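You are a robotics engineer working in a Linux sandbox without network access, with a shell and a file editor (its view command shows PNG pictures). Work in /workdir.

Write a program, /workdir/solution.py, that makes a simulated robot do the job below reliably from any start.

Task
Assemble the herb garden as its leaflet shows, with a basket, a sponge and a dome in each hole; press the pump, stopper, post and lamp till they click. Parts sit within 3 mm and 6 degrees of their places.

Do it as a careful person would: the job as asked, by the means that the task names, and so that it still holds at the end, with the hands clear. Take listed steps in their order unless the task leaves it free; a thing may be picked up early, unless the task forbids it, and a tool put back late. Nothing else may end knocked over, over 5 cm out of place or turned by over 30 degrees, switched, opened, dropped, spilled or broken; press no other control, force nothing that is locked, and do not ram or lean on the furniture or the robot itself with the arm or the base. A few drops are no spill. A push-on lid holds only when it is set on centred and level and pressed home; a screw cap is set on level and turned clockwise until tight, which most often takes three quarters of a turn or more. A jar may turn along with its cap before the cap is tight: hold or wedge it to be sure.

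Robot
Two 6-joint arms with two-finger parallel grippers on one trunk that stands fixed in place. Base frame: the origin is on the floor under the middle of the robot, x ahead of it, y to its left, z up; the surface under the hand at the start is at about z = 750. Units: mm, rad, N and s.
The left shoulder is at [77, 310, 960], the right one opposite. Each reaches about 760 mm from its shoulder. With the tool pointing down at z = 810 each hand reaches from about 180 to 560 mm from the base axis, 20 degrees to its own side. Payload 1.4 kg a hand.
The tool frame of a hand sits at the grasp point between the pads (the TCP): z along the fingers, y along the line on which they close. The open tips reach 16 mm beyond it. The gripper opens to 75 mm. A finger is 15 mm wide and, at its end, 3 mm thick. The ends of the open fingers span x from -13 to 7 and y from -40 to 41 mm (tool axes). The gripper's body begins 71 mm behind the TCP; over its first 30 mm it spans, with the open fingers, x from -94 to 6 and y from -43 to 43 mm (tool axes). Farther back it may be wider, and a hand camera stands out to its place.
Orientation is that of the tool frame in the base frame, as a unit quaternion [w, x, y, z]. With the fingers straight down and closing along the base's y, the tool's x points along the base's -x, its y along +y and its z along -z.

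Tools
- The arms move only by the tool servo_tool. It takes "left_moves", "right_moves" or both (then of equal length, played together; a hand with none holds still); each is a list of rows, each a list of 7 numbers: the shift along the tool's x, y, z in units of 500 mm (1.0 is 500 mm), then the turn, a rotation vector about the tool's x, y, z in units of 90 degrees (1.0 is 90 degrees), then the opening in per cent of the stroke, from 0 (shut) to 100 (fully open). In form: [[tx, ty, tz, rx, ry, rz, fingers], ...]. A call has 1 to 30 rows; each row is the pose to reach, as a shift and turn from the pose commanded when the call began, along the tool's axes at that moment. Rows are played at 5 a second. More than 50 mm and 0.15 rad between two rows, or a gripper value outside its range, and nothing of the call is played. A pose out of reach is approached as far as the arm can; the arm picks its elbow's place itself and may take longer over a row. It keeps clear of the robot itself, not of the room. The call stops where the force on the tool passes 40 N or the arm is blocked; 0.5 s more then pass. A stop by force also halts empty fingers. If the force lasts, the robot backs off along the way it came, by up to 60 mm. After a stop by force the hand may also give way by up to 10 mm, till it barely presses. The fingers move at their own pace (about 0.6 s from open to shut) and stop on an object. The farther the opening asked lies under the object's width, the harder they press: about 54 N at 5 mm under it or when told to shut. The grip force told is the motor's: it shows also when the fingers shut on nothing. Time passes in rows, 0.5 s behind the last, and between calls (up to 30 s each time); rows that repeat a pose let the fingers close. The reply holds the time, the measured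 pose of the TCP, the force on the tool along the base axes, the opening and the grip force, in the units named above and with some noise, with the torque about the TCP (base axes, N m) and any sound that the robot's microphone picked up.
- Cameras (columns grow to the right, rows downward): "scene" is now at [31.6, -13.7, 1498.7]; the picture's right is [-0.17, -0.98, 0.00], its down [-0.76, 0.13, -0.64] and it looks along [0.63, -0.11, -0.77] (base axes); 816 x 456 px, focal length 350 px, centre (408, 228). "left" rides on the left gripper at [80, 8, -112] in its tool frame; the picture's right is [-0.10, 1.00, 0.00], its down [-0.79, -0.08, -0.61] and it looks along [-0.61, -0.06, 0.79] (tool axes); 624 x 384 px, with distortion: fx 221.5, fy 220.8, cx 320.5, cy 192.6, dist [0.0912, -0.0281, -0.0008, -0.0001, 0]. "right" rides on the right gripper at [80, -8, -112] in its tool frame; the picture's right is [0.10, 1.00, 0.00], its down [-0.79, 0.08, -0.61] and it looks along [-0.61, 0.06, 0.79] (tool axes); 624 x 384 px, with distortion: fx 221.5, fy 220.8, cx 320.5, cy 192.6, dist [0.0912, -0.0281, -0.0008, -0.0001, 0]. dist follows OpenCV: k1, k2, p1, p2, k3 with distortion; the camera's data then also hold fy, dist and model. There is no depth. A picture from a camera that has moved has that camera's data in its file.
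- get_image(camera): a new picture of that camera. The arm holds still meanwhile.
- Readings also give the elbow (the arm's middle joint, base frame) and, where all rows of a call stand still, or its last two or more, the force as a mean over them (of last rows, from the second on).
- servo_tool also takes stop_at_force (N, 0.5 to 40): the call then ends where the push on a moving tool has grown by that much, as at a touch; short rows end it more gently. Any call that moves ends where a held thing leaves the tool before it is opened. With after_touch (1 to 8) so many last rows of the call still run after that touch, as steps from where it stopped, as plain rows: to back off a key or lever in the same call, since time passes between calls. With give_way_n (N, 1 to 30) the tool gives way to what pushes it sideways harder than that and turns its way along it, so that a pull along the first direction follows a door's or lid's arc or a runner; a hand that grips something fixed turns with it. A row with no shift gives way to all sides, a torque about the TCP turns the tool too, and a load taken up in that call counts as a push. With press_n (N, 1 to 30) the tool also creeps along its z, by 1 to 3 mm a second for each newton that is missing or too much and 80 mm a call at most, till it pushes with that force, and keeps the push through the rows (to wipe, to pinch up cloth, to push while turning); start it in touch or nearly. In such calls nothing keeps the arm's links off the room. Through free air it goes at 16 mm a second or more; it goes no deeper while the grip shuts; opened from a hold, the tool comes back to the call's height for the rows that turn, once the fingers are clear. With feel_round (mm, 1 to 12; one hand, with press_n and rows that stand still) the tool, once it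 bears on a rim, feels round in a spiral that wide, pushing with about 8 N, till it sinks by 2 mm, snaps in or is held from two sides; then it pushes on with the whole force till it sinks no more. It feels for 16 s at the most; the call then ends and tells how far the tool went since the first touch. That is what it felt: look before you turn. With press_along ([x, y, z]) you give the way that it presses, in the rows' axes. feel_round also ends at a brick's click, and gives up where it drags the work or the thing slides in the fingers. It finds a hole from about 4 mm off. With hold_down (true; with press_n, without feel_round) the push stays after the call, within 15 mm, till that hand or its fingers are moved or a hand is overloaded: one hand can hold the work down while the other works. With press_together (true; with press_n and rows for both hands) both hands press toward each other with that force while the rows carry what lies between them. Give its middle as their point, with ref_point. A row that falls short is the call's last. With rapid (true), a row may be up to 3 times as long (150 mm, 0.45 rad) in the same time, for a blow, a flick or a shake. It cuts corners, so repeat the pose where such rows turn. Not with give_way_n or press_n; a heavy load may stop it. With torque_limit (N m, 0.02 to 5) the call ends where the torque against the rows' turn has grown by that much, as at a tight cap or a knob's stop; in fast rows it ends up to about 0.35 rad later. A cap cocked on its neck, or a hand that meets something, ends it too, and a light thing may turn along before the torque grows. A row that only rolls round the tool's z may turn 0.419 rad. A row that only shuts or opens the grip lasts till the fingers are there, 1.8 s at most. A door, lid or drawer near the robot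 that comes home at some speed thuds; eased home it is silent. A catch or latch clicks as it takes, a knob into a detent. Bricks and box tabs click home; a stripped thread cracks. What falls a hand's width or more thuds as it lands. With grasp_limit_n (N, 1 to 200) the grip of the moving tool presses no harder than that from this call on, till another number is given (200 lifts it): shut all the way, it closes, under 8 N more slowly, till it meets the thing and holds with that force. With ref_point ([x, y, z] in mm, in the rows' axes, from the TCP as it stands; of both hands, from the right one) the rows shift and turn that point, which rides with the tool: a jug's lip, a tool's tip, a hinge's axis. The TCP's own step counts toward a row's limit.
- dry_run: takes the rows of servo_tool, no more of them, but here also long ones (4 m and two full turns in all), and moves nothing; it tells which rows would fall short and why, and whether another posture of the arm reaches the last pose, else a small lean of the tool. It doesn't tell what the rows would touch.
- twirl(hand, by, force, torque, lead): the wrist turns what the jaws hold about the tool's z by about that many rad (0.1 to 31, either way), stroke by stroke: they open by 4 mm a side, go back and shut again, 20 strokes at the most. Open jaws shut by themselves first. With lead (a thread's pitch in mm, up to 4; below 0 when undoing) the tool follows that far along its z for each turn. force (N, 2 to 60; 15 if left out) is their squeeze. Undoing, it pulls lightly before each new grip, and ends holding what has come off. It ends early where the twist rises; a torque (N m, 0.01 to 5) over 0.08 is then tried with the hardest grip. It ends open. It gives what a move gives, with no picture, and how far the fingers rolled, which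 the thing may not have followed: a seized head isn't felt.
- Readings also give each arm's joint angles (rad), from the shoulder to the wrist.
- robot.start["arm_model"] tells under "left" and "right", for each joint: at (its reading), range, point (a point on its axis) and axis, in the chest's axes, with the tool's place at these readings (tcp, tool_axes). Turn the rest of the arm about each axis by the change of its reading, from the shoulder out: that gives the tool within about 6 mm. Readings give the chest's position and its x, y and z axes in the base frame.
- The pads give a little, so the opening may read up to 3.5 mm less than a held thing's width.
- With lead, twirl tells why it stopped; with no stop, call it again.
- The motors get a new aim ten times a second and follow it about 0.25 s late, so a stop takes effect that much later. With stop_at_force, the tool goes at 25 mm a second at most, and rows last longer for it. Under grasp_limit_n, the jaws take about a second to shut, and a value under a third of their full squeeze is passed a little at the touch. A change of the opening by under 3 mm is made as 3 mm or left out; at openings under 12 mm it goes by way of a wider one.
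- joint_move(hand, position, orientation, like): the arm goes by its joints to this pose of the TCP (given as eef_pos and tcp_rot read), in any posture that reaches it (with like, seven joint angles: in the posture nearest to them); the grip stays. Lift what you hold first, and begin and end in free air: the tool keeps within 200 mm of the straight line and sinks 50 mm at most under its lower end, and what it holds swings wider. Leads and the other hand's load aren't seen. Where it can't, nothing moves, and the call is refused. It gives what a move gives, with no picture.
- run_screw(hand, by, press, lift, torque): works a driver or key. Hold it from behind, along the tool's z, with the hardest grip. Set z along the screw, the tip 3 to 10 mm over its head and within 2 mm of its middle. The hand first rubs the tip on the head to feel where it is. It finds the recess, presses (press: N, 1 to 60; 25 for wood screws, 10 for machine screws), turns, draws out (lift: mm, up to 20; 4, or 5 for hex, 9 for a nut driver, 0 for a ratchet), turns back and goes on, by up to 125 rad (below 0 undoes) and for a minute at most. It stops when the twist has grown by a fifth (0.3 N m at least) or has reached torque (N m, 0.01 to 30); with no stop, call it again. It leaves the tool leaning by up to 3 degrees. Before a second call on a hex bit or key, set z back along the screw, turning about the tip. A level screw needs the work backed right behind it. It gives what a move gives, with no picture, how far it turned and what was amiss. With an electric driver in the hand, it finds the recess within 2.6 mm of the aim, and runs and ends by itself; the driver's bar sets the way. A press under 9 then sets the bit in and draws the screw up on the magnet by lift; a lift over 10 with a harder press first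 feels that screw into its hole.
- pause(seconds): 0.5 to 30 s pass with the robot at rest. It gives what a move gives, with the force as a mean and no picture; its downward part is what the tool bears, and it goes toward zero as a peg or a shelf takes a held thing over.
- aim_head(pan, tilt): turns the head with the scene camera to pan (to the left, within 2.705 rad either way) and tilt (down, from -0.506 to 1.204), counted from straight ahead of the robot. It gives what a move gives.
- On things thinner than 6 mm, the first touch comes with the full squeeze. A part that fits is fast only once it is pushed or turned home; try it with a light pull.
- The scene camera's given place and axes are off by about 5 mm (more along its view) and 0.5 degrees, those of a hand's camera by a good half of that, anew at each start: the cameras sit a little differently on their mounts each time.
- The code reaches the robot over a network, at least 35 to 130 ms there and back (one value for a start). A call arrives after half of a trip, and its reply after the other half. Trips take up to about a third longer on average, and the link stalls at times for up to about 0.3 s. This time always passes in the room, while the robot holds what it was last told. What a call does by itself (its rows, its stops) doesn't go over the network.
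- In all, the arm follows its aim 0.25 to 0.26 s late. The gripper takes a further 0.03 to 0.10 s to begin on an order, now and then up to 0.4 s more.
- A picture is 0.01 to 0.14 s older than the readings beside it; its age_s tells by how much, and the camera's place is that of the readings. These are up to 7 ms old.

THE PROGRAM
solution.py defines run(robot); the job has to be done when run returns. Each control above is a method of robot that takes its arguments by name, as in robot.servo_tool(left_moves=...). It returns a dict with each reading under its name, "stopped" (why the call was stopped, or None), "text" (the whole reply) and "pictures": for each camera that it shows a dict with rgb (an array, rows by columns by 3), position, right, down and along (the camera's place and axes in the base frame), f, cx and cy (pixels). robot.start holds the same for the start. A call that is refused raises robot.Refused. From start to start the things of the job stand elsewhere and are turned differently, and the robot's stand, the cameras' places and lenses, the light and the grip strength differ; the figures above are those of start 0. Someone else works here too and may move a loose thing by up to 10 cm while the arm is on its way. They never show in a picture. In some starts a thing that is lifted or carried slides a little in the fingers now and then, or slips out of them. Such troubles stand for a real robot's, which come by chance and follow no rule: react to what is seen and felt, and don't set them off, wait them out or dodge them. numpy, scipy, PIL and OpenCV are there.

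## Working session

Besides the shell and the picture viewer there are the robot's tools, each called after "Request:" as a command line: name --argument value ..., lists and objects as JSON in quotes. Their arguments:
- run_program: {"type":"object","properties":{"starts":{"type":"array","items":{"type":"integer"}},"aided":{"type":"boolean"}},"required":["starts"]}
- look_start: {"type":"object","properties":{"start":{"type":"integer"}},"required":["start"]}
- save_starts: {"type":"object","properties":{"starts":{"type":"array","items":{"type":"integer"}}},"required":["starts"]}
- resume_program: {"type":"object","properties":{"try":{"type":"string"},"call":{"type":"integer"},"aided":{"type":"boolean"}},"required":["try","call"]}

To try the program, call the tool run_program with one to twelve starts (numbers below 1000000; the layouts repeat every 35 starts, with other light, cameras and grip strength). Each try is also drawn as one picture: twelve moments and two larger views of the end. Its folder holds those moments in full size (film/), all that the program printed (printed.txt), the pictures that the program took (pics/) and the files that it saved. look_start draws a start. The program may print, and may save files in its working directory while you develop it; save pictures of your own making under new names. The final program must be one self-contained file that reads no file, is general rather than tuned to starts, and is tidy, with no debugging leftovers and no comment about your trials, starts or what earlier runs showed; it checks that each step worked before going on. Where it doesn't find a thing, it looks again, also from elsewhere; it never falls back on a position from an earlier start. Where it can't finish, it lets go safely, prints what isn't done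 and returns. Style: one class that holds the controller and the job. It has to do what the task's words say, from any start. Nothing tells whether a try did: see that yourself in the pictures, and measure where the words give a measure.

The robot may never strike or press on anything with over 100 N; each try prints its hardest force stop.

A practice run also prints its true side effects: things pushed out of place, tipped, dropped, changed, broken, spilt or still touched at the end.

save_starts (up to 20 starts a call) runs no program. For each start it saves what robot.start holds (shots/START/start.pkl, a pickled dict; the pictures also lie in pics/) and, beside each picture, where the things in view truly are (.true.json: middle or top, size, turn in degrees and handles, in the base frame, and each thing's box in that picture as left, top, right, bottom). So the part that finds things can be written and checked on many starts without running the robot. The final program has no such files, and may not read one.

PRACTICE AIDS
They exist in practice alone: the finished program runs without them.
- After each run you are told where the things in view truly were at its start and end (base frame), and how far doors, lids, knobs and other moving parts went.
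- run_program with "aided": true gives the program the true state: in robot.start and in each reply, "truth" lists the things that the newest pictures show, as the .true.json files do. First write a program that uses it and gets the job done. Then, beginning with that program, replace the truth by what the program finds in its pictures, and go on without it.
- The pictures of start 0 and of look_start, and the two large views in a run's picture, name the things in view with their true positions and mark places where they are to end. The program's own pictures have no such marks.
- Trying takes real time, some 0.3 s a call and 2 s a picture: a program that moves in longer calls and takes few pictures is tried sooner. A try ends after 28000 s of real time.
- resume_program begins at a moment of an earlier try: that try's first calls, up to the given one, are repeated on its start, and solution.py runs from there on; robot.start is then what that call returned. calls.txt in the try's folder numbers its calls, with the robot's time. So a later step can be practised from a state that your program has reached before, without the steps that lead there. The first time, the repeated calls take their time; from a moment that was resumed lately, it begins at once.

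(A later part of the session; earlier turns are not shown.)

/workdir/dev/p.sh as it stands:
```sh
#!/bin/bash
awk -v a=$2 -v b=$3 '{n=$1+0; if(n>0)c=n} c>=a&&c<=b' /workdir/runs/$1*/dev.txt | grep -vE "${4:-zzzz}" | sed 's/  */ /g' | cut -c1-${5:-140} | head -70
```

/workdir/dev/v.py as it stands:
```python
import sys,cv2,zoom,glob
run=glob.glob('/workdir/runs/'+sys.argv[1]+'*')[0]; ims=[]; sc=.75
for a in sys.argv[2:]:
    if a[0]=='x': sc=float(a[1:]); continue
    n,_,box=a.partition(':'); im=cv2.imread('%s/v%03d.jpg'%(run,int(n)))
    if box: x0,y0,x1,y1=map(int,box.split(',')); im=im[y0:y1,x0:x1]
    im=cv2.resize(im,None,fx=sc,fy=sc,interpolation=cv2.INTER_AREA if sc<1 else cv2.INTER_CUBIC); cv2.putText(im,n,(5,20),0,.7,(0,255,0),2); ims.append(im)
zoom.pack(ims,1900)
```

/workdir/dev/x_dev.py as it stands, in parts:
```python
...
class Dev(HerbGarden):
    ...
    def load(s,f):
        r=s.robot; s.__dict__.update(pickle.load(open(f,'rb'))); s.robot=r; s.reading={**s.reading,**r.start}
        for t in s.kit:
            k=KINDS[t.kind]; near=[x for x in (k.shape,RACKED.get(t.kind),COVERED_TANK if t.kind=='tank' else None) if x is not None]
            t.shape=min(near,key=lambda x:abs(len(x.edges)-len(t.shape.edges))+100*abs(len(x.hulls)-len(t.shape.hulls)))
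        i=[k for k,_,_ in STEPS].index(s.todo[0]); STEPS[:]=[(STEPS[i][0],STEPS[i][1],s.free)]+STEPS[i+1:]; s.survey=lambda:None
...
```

```bash
cd /workdir/src; cat e*.py
```

```text
# -------------------------------------------------------------------------------- the job

# Spreads of a part's pose: shifts in mm and turns in rad, in its own frame.
STANDING = np.array([.35, .35, .001, 1e-5, 1e-5, .004])  # from one picture to the next
UNSURE = np.array([8, 8, .01, 1e-4, 1e-4, .12])
SEATED = np.array([.05, .05, .05, 1e-4, 1e-4, 1e-4])
FREE = np.array([4, 4, 4, .1, .1, .1])
# Those of a held part, at the pinch: y runs from finger to finger and z upward.
GRIPPED = np.array([1.2, .4, 1.2, .008, .02, .01])
CREEPING = np.array([.1, .05, .7, .001, .008, .002])  # from one picture to the next
SLIPPED = np.array([.7, .2, 5, .004, .01, .004])
KNOCKED = np.array([.8, .2, 5, .004, .12, .004])
HEAD_ERROR = np.array([5, 5, 7, .009, .009, .009])
GROPING = [(0, 0), (0, 0), *circle(1.8, 0)[::9, :2]]
DARK = ('basket', 'sponge', 'pump')
WORKSPACE = (420, -150), (250, 520)  # middle and extent
PLAY = np.array([3, 3, 3, .003, .004, .004, .006, .006, .006])  # of an arm's foot and joints


class HerbGarden:
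    """Controls both arms and assembles the herb garden.

    One filter holds the errors of the three cameras and the poses of all things. Each of them
    has a slot in doubt, their common covariance.
    """

    def __init__(self, robot):
        self.robot, self.reading, self.doubt = robot, robot.start, np.zeros((0, 0))
        self.head = Record(name='scene', held=None, gains=[], state=np.zeros(6), slot=self.new_slot(covariance(HEAD_ERROR)))
        self.arms = self.left, self.right = self.new_arm('left', -1), self.new_arm('right', 1)
        self.kit = [Record(kind=name, shape=RACKED.get(name, kind.shape), material=kind.material, core=kind.core,
                           T=None, holder=None, match=None, last_seen=None, mistaken=[],
                           drift=covariance(STANDING), slot=self.new_slot(covariance(UNSURE)))
                    for name, kind in KINDS.items() for _ in range(kind.count)]
        self.tank = next(thing for thing in self.kit if thing.kind == 'tank')
        self.last_arm = self.last_moved = self.right
        self.clicks, self.placed, self.trouble = 0, None, None

    def new_slot(self, doubt):
        self.doubt = block_diag(self.doubt, doubt)
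        return slice(len(self.doubt) - len(doubt), len(self.doubt))

    def forget(self, thing, doubt):
        """Marks a thing's pose as known only within this covariance."""
        self.doubt[thing.slot], self.doubt[:, thing.slot] = 0, 0
        self.doubt[thing.slot, thing.slot] = doubt

    def new_arm(self, name, sign):
        """An arm's state is what its readings miss: joint offsets, a shift of its foot, and joint play."""
        arm = Record(name=name, sign=sign, state=np.zeros(15), mount=MOUNTS[name], mount_looks=0, gains=[], held=None,
                     mount_weight=np.diag([1 / 3] * 3 + [1 / .004] * 3) ** 2, grip=75.0, hold=0,
                     pinch=None, slip=SLIPPED, plan=None, tried=[])
        arm.command = self.read_pose(arm)
        arm.last_seen = backward(sign, arm.command)
        tip = jacobian(sign, backward(sign, pose((400, -200 * sign, 830)) @ tool(0, 0)))[:3] / 7
        offsets = np.eye(6) / .05 ** 2 + tip.T @ tip
        arm.slot = self.new_slot(block_diag(np.linalg.inv(offsets), np.diag(PLAY ** 2)))
        return arm

    # ---------------------------------------------------------------- where everything is

    def read_pose(self, arm):
        w, x, y, z = self.reading[arm.name + '_tcp_rot']
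        return pose(self.reading[arm.name + '_eef_pos'], Rotation.from_quat([x, y, z, w]).as_matrix())

    def opening(self, arm):
        return self.reading[arm.name + '_opening']

    @staticmethod
    def fading(arm, q):
        """The share of the joint play last seen that still holds at these joint angles."""
        return np.exp(-(np.linalg.norm(q - arm.last_seen) / .9) ** 2)

    def true_pose(self, arm, q, state=None):
        state = arm.state if state is None else state
        play = self.fading(arm, q) * state[6:]
        return pose(play[:3]) @ forward(arm.sign, q + state[:6] + play[3:])

    def joints_for(self, arm, T):
        """The joint readings at which the tool truly stands at T."""
        play = self.fading(arm, backward(arm.sign, T) - arm.state[:6]) * arm.state[6:]
        return backward(arm.sign, pose(-play[:3]) @ T) - arm.state[:6] - play[3:]

    def joints(self, arm):
        return backward(arm.sign, self.read_pose(arm))

    def hand(self, arm):
        return self.true_pose(arm, self.joints(arm))

    def where(self, thing):
        """A thing's pose is kept relative to its holder: a hand, the tank or nothing."""
        if thing.holder is None:
            return thing.T
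        return (self.hand(thing.holder) if self.is_held(thing) else self.where(thing.holder)) @ thing.T

    def is_held(self, thing):
        return among(thing.holder, self.arms)

    def other(self, arm):
        return self.left if arm is self.right else self.right

    @property
    def things(self):
        """The things of the kit whose places are known."""
        return [thing for thing in self.kit if thing.T is not None and (thing.holder is not self.tank or self.tank.T is not None)]

    def missing(self, kind):
        return [thing for thing in self.kit if thing.kind == kind and thing.T is None]

    def loosen(self, thing, T):
        """Notes that a thing is on its own at about this pose, or at an unknown one."""
        if self.is_held(thing):
            thing.holder.held = None
        thing.last_seen, thing.T, thing.holder = self.where(thing), T, None
        if T is not None:
            self.forget(thing, covariance(UNSURE if lean(T) < 2 else FREE, level(T)))
            thing.drift = covariance(STANDING, level(T))

    def note_grip(self, arm):
        """Notes that the held part has newly come to rest in the fingers."""
        pinch = inv(arm.held.T) @ PINCH
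        arm.pinch = pose(pinch[:3, 3]) @ spin(heading(pinch @ spin(90)) - 90)
        self.forget(arm.held, covariance(GRIPPED, arm.pinch))
        arm.held.drift = covariance(CREEPING, arm.pinch)

    def all(self, kind):
        return [thing for thing in self.things if thing.kind == kind]

    def loose(self, kind):
        return [thing for thing in self.all(kind) if thing.holder is None]

    def floor(self, places, tanks=(), rims=False):
        """Height of the table or tray at each place, or of the floor or deck of a given tank, or near a tray's rim."""
        height = np.full(np.shape(places)[:-1], TABLE)
        parts = [((152, 172), TRAY_RIM), ((133, 153), TRAY_FLOOR)] if rims else [((140, 160), TRAY_FLOOR)]
        floors = [(tray.T, *part) for part in parts for tray in self.all('tray')]
        floors += [(tank.T, (116, 63), 6 if tank.shape is TANK else 74) for tank in tanks]
        for T, extent, z in floors:
            local = (np.asarray(places)[..., :2] - T[:2, 3]) @ T[:2, :2]
            height = np.where((np.abs(local) < extent).all(-1), TABLE + z, height)
        return height

    # ----------------------------------------------------------------------------- seeing

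    def eye_pose(self, view, state):
        if view.eye is self.head:
            return view.told @ from_twist(state)
        return self.true_pose(view.eye, view.q, state) @ view.eye.mount

    def in_view(self, view, thing):
        """A thing's pose in the camera's frame."""
        if thing.holder is view.eye:
            return inv(view.eye.mount) @ thing.T
        return inv(view.T) @ self.where(thing)

    def covers(self, view):
        """All that may hide something in this view, as (thing or None, shape, pose in the camera's frame)."""
        found = [(thing, thing.shape, self.in_view(view, thing)) for thing in self.things if thing.shape.hulls]
        for arm in self.arms:
            T, body = (inv(arm.mount), PALM) if arm is view.eye else (inv(view.T) @ self.hand(arm), HAND)
            found += [(None, body, T), *[(None, FINGERS[side], T @ shift(y=side * self.opening(arm) / 2)) for side in FINGERS]]
        return found

    @staticmethod
    def trace(view, thing, T, covers):
        """Outline of a thing at T, less what the covers hide."""
        def apart(shape, place):
            ranges = np.linalg.norm([T[:3, 3], place[:3, 3]], axis=1)
            halves = np.arcsin(np.minimum(np.array([thing.shape.radius, shape.radius]) / ranges, 1))
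            return np.arccos(np.clip(T[:3, 3] @ place[:3, 3] / ranges.prod(), -1, 1)) > halves.sum()
        near = [(shape, place) for other, shape, place in covers
                if other is None or other is not thing and not apart(shape, place)]
        return outline(view, thing.shape, T, near)

    def snap(self, eye):
        """Takes a picture and places its camera by what is known so far."""
        picture = self.robot.get_image(camera=eye.name)['pictures'][eye.name]
        gains = balance(picture) if len(eye.gains) < 3 else None
        if gains is not None:
            eye.gains.append(gains)
        view = read_picture(picture, np.mean(eye.gains, 0) if eye.gains else 1)
        view.eye = eye
        for arm in self.arms:
            if arm.held is not None and arm is not eye:
                self.age(arm, self.joints(arm))
        if eye is not self.head:
            view.q, view.opening = backward(eye.sign, view.told @ inv(MOUNTS[eye.name])), self.opening(eye)
            self.age(eye, view.q)
            if eye.held is None and view.opening > 50 and eye.mount_looks < 6:
                self.match_fingers(view)
        view.T = self.eye_pose(view, eye.state)
        return view

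    def age(self, arm, q):
        """Lets what is known of an arm's play fade, now that it has moved on to these joint angles."""
        kept = np.r_[np.ones(6), np.full(9, self.fading(arm, q))]
        stirred = min(.15, .01 + 10 * np.linalg.norm(q - arm.last_seen))
        arm.state, arm.last_seen = arm.state * kept, q
        self.doubt[arm.slot] *= kept[:, None]
        self.doubt[:, arm.slot] *= kept
        self.doubt[arm.slot, arm.slot] += np.diag(np.r_[np.full(6, 1e-7), PLAY ** 2 * (1 + stirred - kept[6:] ** 2)])

    def match_fingers(self, view):
        """Finds where the camera really sits on the hand from the open fingers in its picture."""
        arm, mount = view.eye, view.eye.mount
        for reach in (12, 9, 6, 4, 3, 2) if arm.mount_looks < 2 else (3, 2):
            rows = []
            for side, finger in FINGERS.items():
                T = inv(mount) @ shift(y=side * view.opening / 2)
                line = outline(view, finger, T)
                rows.append(np.c_[slopes(view, line, T)[1], np.transpose(find_edges(view, line, reach))][line.pixels[:, 1] < 250])
            slope, offset, weight = np.split(np.vstack(rows), (6, 7), 1)
            step, total = robust_step(slope, offset[:, 0], weight[:, 0], reach, arm.mount_weight, to_twist(inv(arm.mount) @ mount))
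            mount = mount @ from_twist(step)
        arm.mount, arm.mount_weight, arm.mount_looks = mount, total / (3 if arm.mount_looks < 2 else 1), arm.mount_looks + 1

    def sweep(self, view, things, doubt, pivot, count):
        """The twist about a pivot in the camera's frame, within the doubt, that best lays these things on the picture."""
        covers = self.covers(view)
        placed = [(thing, self.in_view(view, thing)) for thing in things]
        lines = [(self.trace(view, thing, T, covers), T) for thing, T in placed]
        points = np.vstack([np.zeros((0, 3))] + [apply(inv(pivot) @ T, line.points) for line, T in lines])
        if len(points) < 20:
            return np.zeros(6)
        some = np.linspace(0, len(points) - 1, min(250, len(points))).astype(int)
        line = Record(normals=np.vstack([line.normals for line, _ in lines])[some],
                      material=np.concatenate([line.material for line, _ in lines])[some])
        root, random, best = np.linalg.cholesky(doubt), np.random.default_rng(0), np.zeros((1, 6))
        for count, width, gap in ((count, 1.3, 3), (600, .4, 2.5), (400, .15, 2)):
            tries = np.vstack([best, best[np.arange(count) % len(best)] + width * random.normal(size=(count, 6))])
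            moves = tries @ root.T
            moved = points[some] @ Rotation.from_rotvec(-moves[:, 3:]).as_matrix() + moves[:, None, :3]
            scores = agreement(view, line, project(view, apply(pivot, moved)), gap) * (1 - .004 * (tries ** 2).sum(1))
            best = tries[np.argsort(-scores)[:10]]
        return root @ best[0]

    def measure(self, view, thing, covers, reach):
        """Slopes, offsets and weights of a thing's edges; sets its match from 0 to 1, or None if it is unseen."""
        T = self.in_view(view, thing)
        line, thing.match = self.trace(view, thing, T, covers), None
        if len(line.points) < 10:
            return None
        offset, weight = find_edges(view, line, reach)
        trust = trusted(weight * EDGE_WEIGHT, offset, reach) + 1e-9
        swelling = (1 - (1 + EDGE_BIAS ** 2 * trust.sum()) ** -.5) * trust / trust.sum()
        own, camera, offset = [rows - swelling @ rows for rows in (*slopes(view, line, T), offset)]
        thing.match = np.mean(weight * np.exp(-(offset / (.75 * reach)) ** 2))
        return Record(thing=thing, line=line, own=own, camera=camera, offset=offset, weight=weight * EDGE_WEIGHT)

    def match_one(self, view, thing, doubt, reaches=(4, 3, 2, 2)):
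        """Moves one thing alone until its outline lies on the picture's edges."""
        before = thing.T
        for reach in reaches:
            edges = self.measure(view, thing, self.covers(view), reach)
            if edges is not None:
                step, _ = robust_step(edges.own, edges.offset, edges.weight, reach, np.linalg.inv(doubt),
                                      to_twist(inv(before) @ thing.T))
                thing.T = thing.T @ from_twist(step)

    def sweep_eye(self, view, things):
        """The change of the camera's state, within its doubt, that best lays these things on the picture."""
        eye = view.eye
        slope, doubt = derivative(lambda state: self.eye_pose(view, state), eye.state), self.doubt[eye.slot, eye.slot]
        spread = slope @ doubt @ slope.T
        twist = self.sweep(view, things, spread, np.eye(4), 8000 if np.trace(spread[3:, 3:]) > .001 else 1500)
        return doubt @ slope.T @ np.linalg.solve(spread, to_twist(inv(from_twist(twist))))

    def filter_rows(self, view, edges, eye_moves):
        """How a thing's edges move with each entry of the filter, their offsets and their weights."""
        thing, holder, own = edges.thing, edges.thing.holder, edges.own
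        slope = np.zeros((len(own), len(self.doubt)))
        slope[:, thing.slot] = own
        if holder is not view.eye:
            slope[:, view.eye.slot] = edges.camera @ eye_moves
            if holder is self.tank:
                slope[:, holder.slot] = own @ derivative(lambda twist: from_twist(twist) @ thing.T, np.zeros(6))
            elif holder is not None:
                q = self.joints(holder)
                slope[:, holder.slot] = own @ derivative(lambda state: self.true_pose(holder, q, state) @ thing.T, holder.state)
        return slope, edges.offset, edges.weight * (thing.match > .25)

    def match(self, view, things):
        """Moves the camera and the things until their outlines lie on the picture's edges. Tells whether they do."""
        eye, eyes, known = view.eye, [self.head, *self.arms], self.things
        poses, states, prior = [thing.T for thing in known], [other.state for other in eyes], np.linalg.inv(self.doubt)
        fixed, drift = [thing for thing in things if not self.is_held(thing)], np.zeros(len(prior))

        def move():
            for thing, T in zip(known, poses):
                thing.T = T @ from_twist(drift[thing.slot])
            for other, state in zip(eyes, states):
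                other.state = state + drift[other.slot]
            view.T = self.eye_pose(view, eye.state)
        drift[eye.slot] = self.sweep_eye(view, fixed)
        for reach in (7, 5, 4, 3, 3, 2, 2):
            move()
            covers, eye_moves = self.covers(view), derivative(lambda state: self.eye_pose(view, state), eye.state)
            seen = [edges for thing in things for edges in [self.measure(view, thing, covers, reach)] if edges]
            if seen:
                rows = [self.filter_rows(view, edges, eye_moves) for edges in seen]
                step, total = robust_step(*map(np.concatenate, zip(*rows)), reach, prior, drift)
                drift += step
        fitting = sum(len(edges.offset) for edges in seen if edges.thing.match > .4 and among(edges.thing, fixed))
        placed = fitting >= 60 if fixed else bool(seen)
        if placed:
            self.doubt = np.linalg.inv(total)
        drift *= placed
        move()
        return placed

    def refit(self, view, thing, spread, frame):
        """Tries poses round a thing's supposed one, spread in a frame on it. Tells whether one fits clearly better."""
        def shown():
            return len(self.trace(view, thing, self.in_view(view, thing), self.covers(view)).points) + 1
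        before, score, count = thing.T, self.likeness(view, thing), shown()
        twist = self.sweep(view, [thing], covariance(spread), self.in_view(view, thing) @ frame, 2500)
        thing.T = before @ frame @ from_twist(twist) @ inv(frame)
        self.match_one(view, thing, covariance(spread, frame))
        surprise = np.linalg.norm(to_twist(inv(before @ frame) @ thing.T @ frame) / spread)
        if self.likeness(view, thing) * min(1, shown() / count) ** .5 > max(score + .07 + .02 * surprise, .3):
            return True
        thing.T = before
        return False

    def follow_post(self, view, post):
        """Finds how far the held post has slid, by the step from its shaft to its dark pin. Tells whether it has."""
        T, slides = self.in_view(view, post), np.arange(-20, 45, .5)
        eye = inv(T)[:2, 3]
        front = np.sign(eye) * (np.abs(eye) == np.abs(eye).max())

        def brightness(half, heights):
            points = np.array([(*(front * half + front[::-1] * side), z) for z in heights for side in (-4, 0, 4)])
            return tone(sample(view.rgb, project(view, apply(T, points - slides[:, None, None] * (0, 0, 1)))))[..., 0].mean(1)
        steps = brightness((13.5, 10.5), (155, 157, 159)) - brightness((9, 6), (161, 163, 165, 168))
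        slide = slides[steps.argmax()]
        self.note('post slide %.1f step %.2f' % (slide, steps.max()))
        if steps.max() < .7 or abs(slide) < 4:
            return False
        post.T = post.T @ shift(z=-slide)
        return True

    def look(self, eye):
        """Takes a picture and corrects all that is known by it."""
        view, load = self.snap(eye), eye.held
        for thing in self.things:
            self.doubt[thing.slot, thing.slot] += thing.drift
        if load is not None:
            moved = self.follow_post(view, load) if load.kind == 'post' else self.refit(view, load, eye.slip, eye.pinch)
            if moved or eye.slip is KNOCKED:
                self.note_grip(eye)
        eye.slip = SLIPPED
        if not self.match(view, self.things) and load is not None:
            self.match(view, [load])
        return view

    # ---------------------------------------------------------------------------- finding

    @staticmethod
    def core(thing):
        radius, height = thing.core
        return np.vstack([circle(radius, height)[::3], circle(radius / 2, height)[::6]])

    def search(self, view, thing, centre, extent):
        """Likely standing poses of a thing within the extent round a place, as (score, pose)."""
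        back, big = inv(view.T), thing.core[0] > 30
        pitch = np.linalg.norm(view.T[:3, 3] - [*centre[:2], TABLE]) / view.focal[0] * (3 if big else 1.3)
        axes = [np.arange(c - e, c + e, pitch) for c, e in zip(centre, np.broadcast_to(extent, 2))]
        places = np.stack(np.meshgrid(*axes), -1).reshape(-1, 2)
        places = np.c_[places, np.full(len(places), TABLE) if thing.kind in ('tray', 'tank') else self.floor(places, self.all('tank'))]
        colour = filling(view, thing.material, project(view, apply(back, places[:, None] + self.core(thing))))
        likely = colour > max(.15, .45 * colour.max())
        places, colour, found = places[likely], colour[likely], []
        tiles = places[:, :2] // (200 if big else 80)
        turns = (48, 135) if thing.kind == 'tray' else (0, KINDS[thing.kind].repeat or 1)  # trays stand lengthwise
        yaws = range(*turns, 3 if big or thing.kind == 'lamp' else 10)
        for tile in np.unique(tiles, axis=0):
            here = np.flatnonzero((tiles == tile).all(1))
            for yaw in yaws:
                line = outline(view, thing.shape, back @ pose(places[here].mean(0)) @ spin(yaw))
                if len(line.points) < 12:
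                    continue
                some = np.linspace(0, len(line.points) - 1, min(70, len(line.points))).astype(int)
                pixels = project(view, apply(back, places[here, None] + apply(spin(yaw), line.points[some])))
                line = Record(normals=line.normals[some], material=line.material[some])
                scores = colour[here] * agreement(view, line, pixels, 2.5 if big else 1.5)
                found += [(scores[i], pose(places[here[i]]) @ spin(yaw)) for i in np.argsort(-scores)[:3 if big else 40]]
        return found

    def likeness(self, view, thing):
        """How well a thing's edges and colour fit the picture where it is thought to be, from 0 to 1."""
        covers = self.covers(view)
        edges = self.measure(view, thing, covers, 2)
        if edges is None:
            return 0
        core = apply(self.in_view(view, thing), self.core(thing))
        for other, shape, place in covers:
            if other is not thing:
                core = core[~hidden(apply(inv(place), core), inv(place)[:3, 3], shape.hulls, 0)]
        pixels = project(view, core)
        pixels = pixels[in_picture(view, pixels)]
        colour = filling(view, thing.material, pixels) if len(pixels) > 3 else .6
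        return (thing.match * agreement(view, edges.line, edges.line.pixels[None], 1.5)[0] * colour) ** (1 / 3)

    def is_taken(self, thing, T):
        """Whether the thing would stand within another one at T."""
        if thing.kind == 'tray':
            return any(distance(T, other.T) < 270 for other in self.all('tray') if other is not thing)
        radius, height = thing.core
        points = apply(T, np.vstack([circle(radius, z)[::6] for z in (height / 2, height)] + [[0, 0, height / 2]]))
        return any(clearance(apply(inv(self.where(other)), points), other.shape.hulls) < 0 for other in self.things
                   if not among(thing, (other, other.holder)) and distance(T, self.where(other)) < 200)

    def find(self, view, thing, candidates):
        """Puts a missing thing at the best of the candidate poses, if one fits. Tells whether one did."""
        tried, best = [], (.45, None)
        for _, T in sorted(candidates, key=first, reverse=True):
            if any(distance(T, other) < 15 and abs(wrap(heading(T) - heading(other))) < 25 for other in tried):
                continue
            mistaken = view.eye is self.head and any(distance(T, other) < 15 for other in thing.mistaken)
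            if not mistaken and not self.is_taken(thing, T):
                tried.append(T)
                thing.T = T
                self.match_one(view, thing, covariance(UNSURE, level(T)))
                best = max(best, (self.likeness(view, thing), thing.T), key=first)
            if len(tried) == 5:
                break
        thing.match, thing.T = best
        if thing.T is not None:
            self.loosen(thing, thing.T)
        return thing.T is not None

    def discover(self, view, kinds, areas=None):
        """Looks in a view for the missing things of these kinds; in the areas (middle, extent), else where they belong."""
        for kind in kinds:
            usual = [WORKSPACE] if kind in ('tray', 'tank') else [(tray.T[:2, 3], 145) for tray in self.all('tray')]
            missing = self.missing(kind)
            candidates = missing and [entry for area in areas or usual for entry in self.search(view, missing[0], *area)]
            for thing in missing:
                if not self.find(view, thing, candidates):
                    break
```

```bash
cd /workdir/dev; ./p.sh 023_start156 305 365 zzzz 170; python3 - <<'E'
import pickle,numpy as np
st,log=pickle.load(open('/workdir/runs/023_start156/log.pkl','rb'))
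for i,(n,k,c) in enumerate(log):
    if 312<=i+1<=364:
        t=c.get('truth')
        d=[(x['centre'],x['tilt']) for x in t if 'dome' in x['name']] if t else None
        print(i+1,n,[a for a in k if 'moves' in a or a=='camera'],k.get('camera',''),np.round(c['left_eef_pos']),np.round(c['right_eef_pos']),c.get('heard',''),d if n=='get_image' else '')
E
```

```text
308 look l [ 0.1 0.4 0.3 | -0.0 0.1 0.0] held [ 0.0 0.0 -0.1 | 0.0 0.0 -0.0] 0.81 w[-0.1 0.4 0.2] ta92 de38 st94 do81 do73 do80 do69
308 hover l [ -0.4 0.0 1.2 | -0.1 -0.1 -0.2] F [-0.5 1. -0.4] op 46.8 ERR [-0.5 -0.3 0.4]
309 in 2 l [ 0.5 -0.5 2.6 | -0.1 -0.1 0.0] F [0.4 0.5 1.8] op 46.8 ERR [-0.6 0.2 -0.1]
309 centred l [ 0.5 -0.5 2.6 | -0.1 -0.1 0.0] F [0.4 0.5 1.8] op 46.8 ERR [-0.6 0.2 -0.1]
313 look l [ 0.2 -0.5 -0.5 | 0.1 -0.1 0.0] ta86 de38 st96 do89 do77 do92 do65
313 seated dome 0.89 -> 0.89 [-0. -0. 0.] [0. 0. 0.] aside 0.5
 true seat-part ERR [-1. -0.8 0.3]
313 PLAN post right at [ 501.7 -363.8 774. ] to [ 368.2 -108.7 825. ] yaw -1 -> 2 tilt 24 24 aside 0 0.0s
316 look r [ -0.4 0.7 1.3 | 0.2 0.0 -0.1] 
316 confirm post 0.58
317 down r [ 0.2 -0.2 0.5 | -0.0 0.0 -0.1] F [ 0.2 -0.4 1.5] op 70.7 
320 post slide -2.0 step 1.76
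320 look r [ -0.2 -0.5 -0.8 | 0.0 -0.0 -0.0] held [ -1.3 0.0 -0.8 | -0.5 -0.2 0.2] 0.64 w[1.2 0.8 0.4] po64
323 post slide -0.5 step 1.65
323 look r [ -0.7 0.6 0.3 | -0.0 -0.0 0.1] held [ -0.1 -0.0 0.1 | -0.0 0.0 0.0] 0.32 w[-0.6 0.7 0.3] tr43 ta94 po32 do45
324 look l [ -0.0 0.7 0.5 | 0.1 -0.3 0.3] held [ -0.1 0.0 0.2 | 0.0 0.2 -0.0] 0.58 w[-0.1 0.3 -0.4] ta86 de75 po58 st86 do67 do42 do57 do74
325 look s [ 0.5 -0.5 -0.2 | 0.0 0.0 0.0] held [ 0.0 0.0 0.0 | -0.0 -0.0 -0.0] 0.00 w[ 0.1 -0.3 0.2] ta88 de98 po00 st97 do80 do92 do86 do87
331 post slide -0.5 step 1.63
331 look r [ -0.9 0.2 0.2 | 0.0 -0.1 0.1] held [ -0.2 0.0 -0.1 | 0.0 0.0 -0.0] 0.36 w[-0.7 0.4 0.4] ta97 po36 do71
332 look l [ -0.3 -0.1 -0.3 | -0.0 -0.0 0.0] held [ -0.0 0.0 0.1 | -0.0 -0.0 -0.0] 0.68 w[ 0.4 0.2 -0.3] ta87 de76 po67 st85 do64 do44 do60 do72
333 look s [ 0.3 0.2 -0.1 | -0.0 0.0 -0.0] held [ -0.0 0.0 -0.0 | 0.0 -0.0 0.0] 0.06 w[ 0. -0. 0.] ta91 de98 po06 st97 do81 do92 do86
333 hover r [ 0.3 1.0 -1.1 | -0.1 -0.0 0.1] F [ 1.3 1. -1. ] op 26.4 ERR [-0.2 -0.3 0.4]
337 post slide -0.5 step 1.63
337 look r [ -0.3 0.1 0.0 | -0.0 -0.0 0.0] held [ -0.1 0.0 -0.1 | 0.0 0.1 -0.0] 0.33 w[-0.3 0.1 0.2] ta96 po33 do71
338 look l [ -0.0 -0.1 -0.1 | -0.0 0.0 -0.0] held [ 0.0 0.0 0.1 | -0.0 0.0 -0.0] 0.73 w[ 0.2 0.2 -0.3] ta87 de77 po73 st81 do62 do42 do65 do78
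339 look s [ 0.2 0.1 -0.0 | -0.0 0.0 -0.0] held [ -0.0 -0.0 -0.0 | 0.0 -0.0 0.0] 0.06 w[-0. -0. 0.] ta89 de98 po06 st98 do78 do92 do86
339 hover r [ 0.3 0.4 -0.2 | 0.0 0.0 -0.0] F [-0.9 0. -1.4] op 26.4 ERR [-0.2 -0.1 0.3]
340 in 12 r [ 0.1 0.1 12.7 | 0.0 -0.1 -0.0] F [2. 2.4 2.6] op 26.4 ERR [-0.5 0.6 0.2]
341 in 3 r [ 0.1 0.3 3.6 | 0.0 0.0 -0.0] F [0.5 1.6 1.6] op 26.4 ERR [-0.4 0.8 0.1]
345 look r [ -0.1 -0.1 1.1 | 0.1 0.1 -0.1] po32
345 seated post 0.27 -> 0.27 [ 0. -0. 0.] [0. 0. 0.] aside 0.1
 true seat-part ERR [ 0.5 0.5 -1.5]
348 look l [ 0.9 -0.7 -2.5 | 0.0 0.0 -0.1] ta95 de91 po40 do64 do57
348 seated post 0.44 -> 0.44 [-0. -0. 0.] [0. 0. 0.] aside 0.5
 true seat-part ERR [ 0.3 0.2 -1.5]
348 PRESS post right yaw 31 tilt 30
351 look r [ -0.0 0.5 -1.8 | -0.0 -0.2 -0.1] ta87 po49
354 press 4 r [ -1.5 0.0 2.3 | -0.1 0.3 0.1] F [ 0.3 -0.1 4.2] op 0.0 
355 press 10 r [ -1.0 -0.4 1.4 | -0.2 0.2 0.0] F [ 2.4 1. 10.5] op 0.0 
356 press 15 r [ -2.0 0.2 0.4 | -0.2 0.3 0.1] F [-0.4 -1.2 14.4] op 0.0 
357 press 19 r [ -0.2 1.0 -0.4 | 0.1 0.1 0.0] F [ 0.2 1.2 18.6] op 0.0 
358 HEARD 'snap'
358 press 23 r [ -0.2 -2.5 -5.7 | -0.9 0.5 -0.2] F [ 1.4 1.7 21.2] op 0.0 snap 
359 eased r [ 0.9 0.7 1.5 | 0.5 -0.4 -0.1] F [-1.4 -0.2 0.2] op 0.0 
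360 PLAN lamp right at [ 508.7 -444.2 774. ] to [ 368.5 -109.1 985. ] yaw -0 -> 1 tilt 36 36 aside 0 0.0s
362 look r [ -1.2 0.9 -0.2 | 0.1 -0.2 -0.0] 
362 confirm lamp 0.69
363 down r [ -2.3 1.0 -0.1 | 0.1 0.1 -0.1] F [0.4 0.7 1.7] op 51.8 
312 servo_tool ['left_moves']  [243. -47. 894.] [ 143. -551. 1009.]  Traceback (most recent call last):
  File "<stdin>", line 7, in <module>
KeyError: 'left_eef_pos'
```

```bash
cd /workdir/dev; python3 - <<'E'
import pickle,numpy as np
st,log=pickle.load(open('/workdir/runs/023_start156/log.pkl','rb'))
for i,(n,k,c) in enumerate(log):
    if 312<=i+1<=364:
        t=c.get('truth')
        d=[(x['centre'],x['tilt']) for x in t if 'dome' in x['name']] if t else None
        if n=='get_image': print(i+1,k['camera'],d)
        else: print(i+1,[a[0] for a in k if 'moves' in a],np.round(c['left_eef_pos']),np.round(c['right_eef_pos']),np.round(c['left_force']),c.get('heard',''))
E
python3 v.py 023_start156 325 333 332 338 x0.6
```

```text
312 ['l'] [243. -47. 894.] [ 143. -551. 1009.] [ 1. -0. -2.] 
313 left [([247.0, -48.0, 841.0], 0), ([305.0, -47.0, 841.0], 0), ([247.0, -181.0, 841.0], 0), ([305.0, -180.0, 841.0], 0)]
314 ['l'] [ 155.  557. 1006.] [ 143. -551. 1009.] [2. 4. 2.] 
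315 ['r'] [ 155.  556. 1006.] [ 485. -368.  986.] [2. 4. 2.] 
316 right [([247.0, -48.0, 841.0], 0), ([305.0, -47.0, 841.0], 0), ([247.0, -181.0, 841.0], 0), ([305.0, -180.0, 841.0], 0)]
317 ['r'] [ 155.  556. 1006.] [ 485. -367.  897.] [2. 2. 2.] 
318 ['r'] [ 155.  556. 1006.] [ 485. -366.  895.] [2. 2. 2.] 
319 ['r'] [ 155.  556. 1006.] [ 482. -366.  931.] [1. 2. 2.] 
320 right [([247.0, -48.0, 841.0], 0), ([305.0, -47.0, 841.0], 0), ([247.0, -181.0, 841.0], 0), ([305.0, -180.0, 841.0], 0)]
321 ['r'] [ 154.  556. 1006.] [ 355. -118. 1005.] [1. 2. 1.] 
322 ['l'] [329.  70. 951.] [ 355. -118. 1005.] [-1.  3. -1.] 
323 right [([247.0, -48.0, 841.0], 0), ([305.0, -47.0, 841.0], 0), ([247.0, -181.0, 841.0], 0), ([305.0, -180.0, 841.0], 0)]
324 left [([247.0, -48.0, 841.0], 0), ([305.0, -47.0, 841.0], 0), ([247.0, -181.0, 841.0], 0), ([305.0, -180.0, 841.0], 0)]
325 scene [([247.0, -48.0, 841.0], 0), ([305.0, -47.0, 841.0], 0), ([247.0, -181.0, 841.0], 0), ([305.0, -180.0, 841.0], 0)]
326 ['r'] [328.  70. 951.] [ 353. -120.  978.] [-0.  0.  2.] 
327 ['r'] [328.  70. 951.] [ 355. -118.  978.] [1. 0. 1.] 
328 ['r'] [328.  70. 950.] [ 356. -118.  978.] [0. 1. 1.] 
329 ['r'] [328.  70. 950.] [ 355. -119.  978.] [0. 0. 1.] 
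330 ['r'] [328.  70. 950.] [ 356. -118.  977.] [0. 0. 0.] 
331 right [([247.0, -48.0, 841.0], 0), ([305.0, -47.0, 841.0], 0), ([247.0, -181.0, 841.0], 0), ([305.0, -180.0, 841.0], 0)]
332 left [([247.0, -48.0, 841.0], 0), ([305.0, -47.0, 841.0], 0), ([247.0, -181.0, 841.0], 0), ([305.0, -180.0, 841.0], 0)]
333 scene [([247.0, -48.0, 841.0], 0), ([305.0, -47.0, 841.0], 0), ([247.0, -181.0, 841.0], 0), ([305.0, -180.0, 841.0], 0)]
334 ['r'] [328.  70. 950.] [ 357. -119.  978.] [0. 1. 0.] 
335 ['r'] [328.  70. 950.] [ 355. -120.  979.] [ 1. -0.  0.] 
336 ['r'] [328.  70. 950.] [ 357. -119.  978.] [ 1. -0.  1.] 
337 right [([247.0, -48.0, 841.0], 0), ([305.0, -47.0, 841.0], 0), ([247.0, -181.0, 841.0], 0), ([305.0, -180.0, 841.0], 0)]
338 left [([247.0, -48.0, 841.0], 0), ([305.0, -47.0, 841.0], 0), ([247.0, -181.0, 841.0], 0), ([305.0, -180.0, 841.0], 0)]
339 scene [([247.0, -48.0, 841.0], 0), ([305.0, -47.0, 841.0], 0), ([247.0, -181.0, 841.0], 0), ([305.0, -180.0, 841.0], 0)]
340 ['r'] [328.  70. 950.] [ 356. -120.  960.] [1. 0. 1.] 
341 ['r'] [328.  70. 950.] [ 356. -119.  950.] [1. 0. 1.] 
342 ['r'] [328.  70. 950.] [ 356. -119.  951.] [ 0. -0.  1.] 
343 ['r'] [328.  70. 950.] [ 356. -119.  951.] [-0.  0.  0.] 
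344 ['r'] [328.  70. 950.] [ 358. -118. 1040.] [1. 0. 0.] 
345 right [([247.0, -48.0, 841.0], 0), ([305.0, -47.0, 841.0], 0), ([247.0, -181.0, 841.0], 0), ([305.0, -180.0, 841.0], 0)]
346 ['r'] [327.  70. 950.] [ 146. -553. 1006.] [ 1. -0. -0.] 
347 ['l'] [ 302.  -30. 1084.] [ 146. -553. 1006.] [-3.  5. -6.] 
348 left [([247.0, -48.0, 841.0], 0), ([305.0, -47.0, 841.0], 0), ([247.0, -181.0, 841.0], 0), ([305.0, -180.0, 841.0], 0)]
349 ['l'] [ 156.  555. 1006.] [ 145. -553. 1006.] [2. 2. 1.] 
350 ['r'] [ 155.  555. 1006.] [ 361. -119. 1048.] [2. 2. 2.] 
351 right [([247.0, -48.0, 841.0], 0), ([305.0, -47.0, 841.0], 0), ([247.0, -181.0, 841.0], 0), ([305.0, -180.0, 841.0], 0)]
352 ['r'] [ 155.  555. 1006.] [ 360. -120. 1032.] [1. 3. 1.] 
353 ['r'] [ 155.  555. 1006.] [ 358. -120. 1022.] [2. 3. 1.] 
354 ['r'] [ 155.  555. 1006.] [ 357. -120. 1020.] [1. 3. 1.] 
355 ['r'] [ 155.  555. 1006.] [ 358. -120. 1019.] [1. 3. 0.] 
356 ['r'] [ 154.  555. 1006.] [ 357. -120. 1018.] [2. 3. 2.] 
357 ['r'] [ 154.  555. 1006.] [ 359. -119. 1017.] [2. 2. 2.] 
358 ['r'] [ 154.  555. 1006.] [ 359. -122. 1012.] [1. 1. 2.] snap
359 ['r'] [ 154.  554. 1005.] [ 360. -120. 1019.] [1. 3. 0.] 
360 ['r'] [ 154.  554. 1005.] [ 359. -121. 1049.] [1. 2. 0.] 
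361 ['r'] [ 154.  554. 1005.] [ 488. -444.  830.] [2. 3. 1.] 
362 right [([327.0, 47.0, 798.0], 90), ([305.0, -47.0, 841.0], 0), ([248.0, -181.0, 841.0], 0), ([306.0, -180.0, 841.0], 0)]
363 ['r'] [ 154.  554. 1005.] [ 486. -444.  790.] [1. 2. 0.] 
364 ['r'] [ 154.  554. 1005.] [ 485. -444.  788.] [1. 2. 1.] 
```

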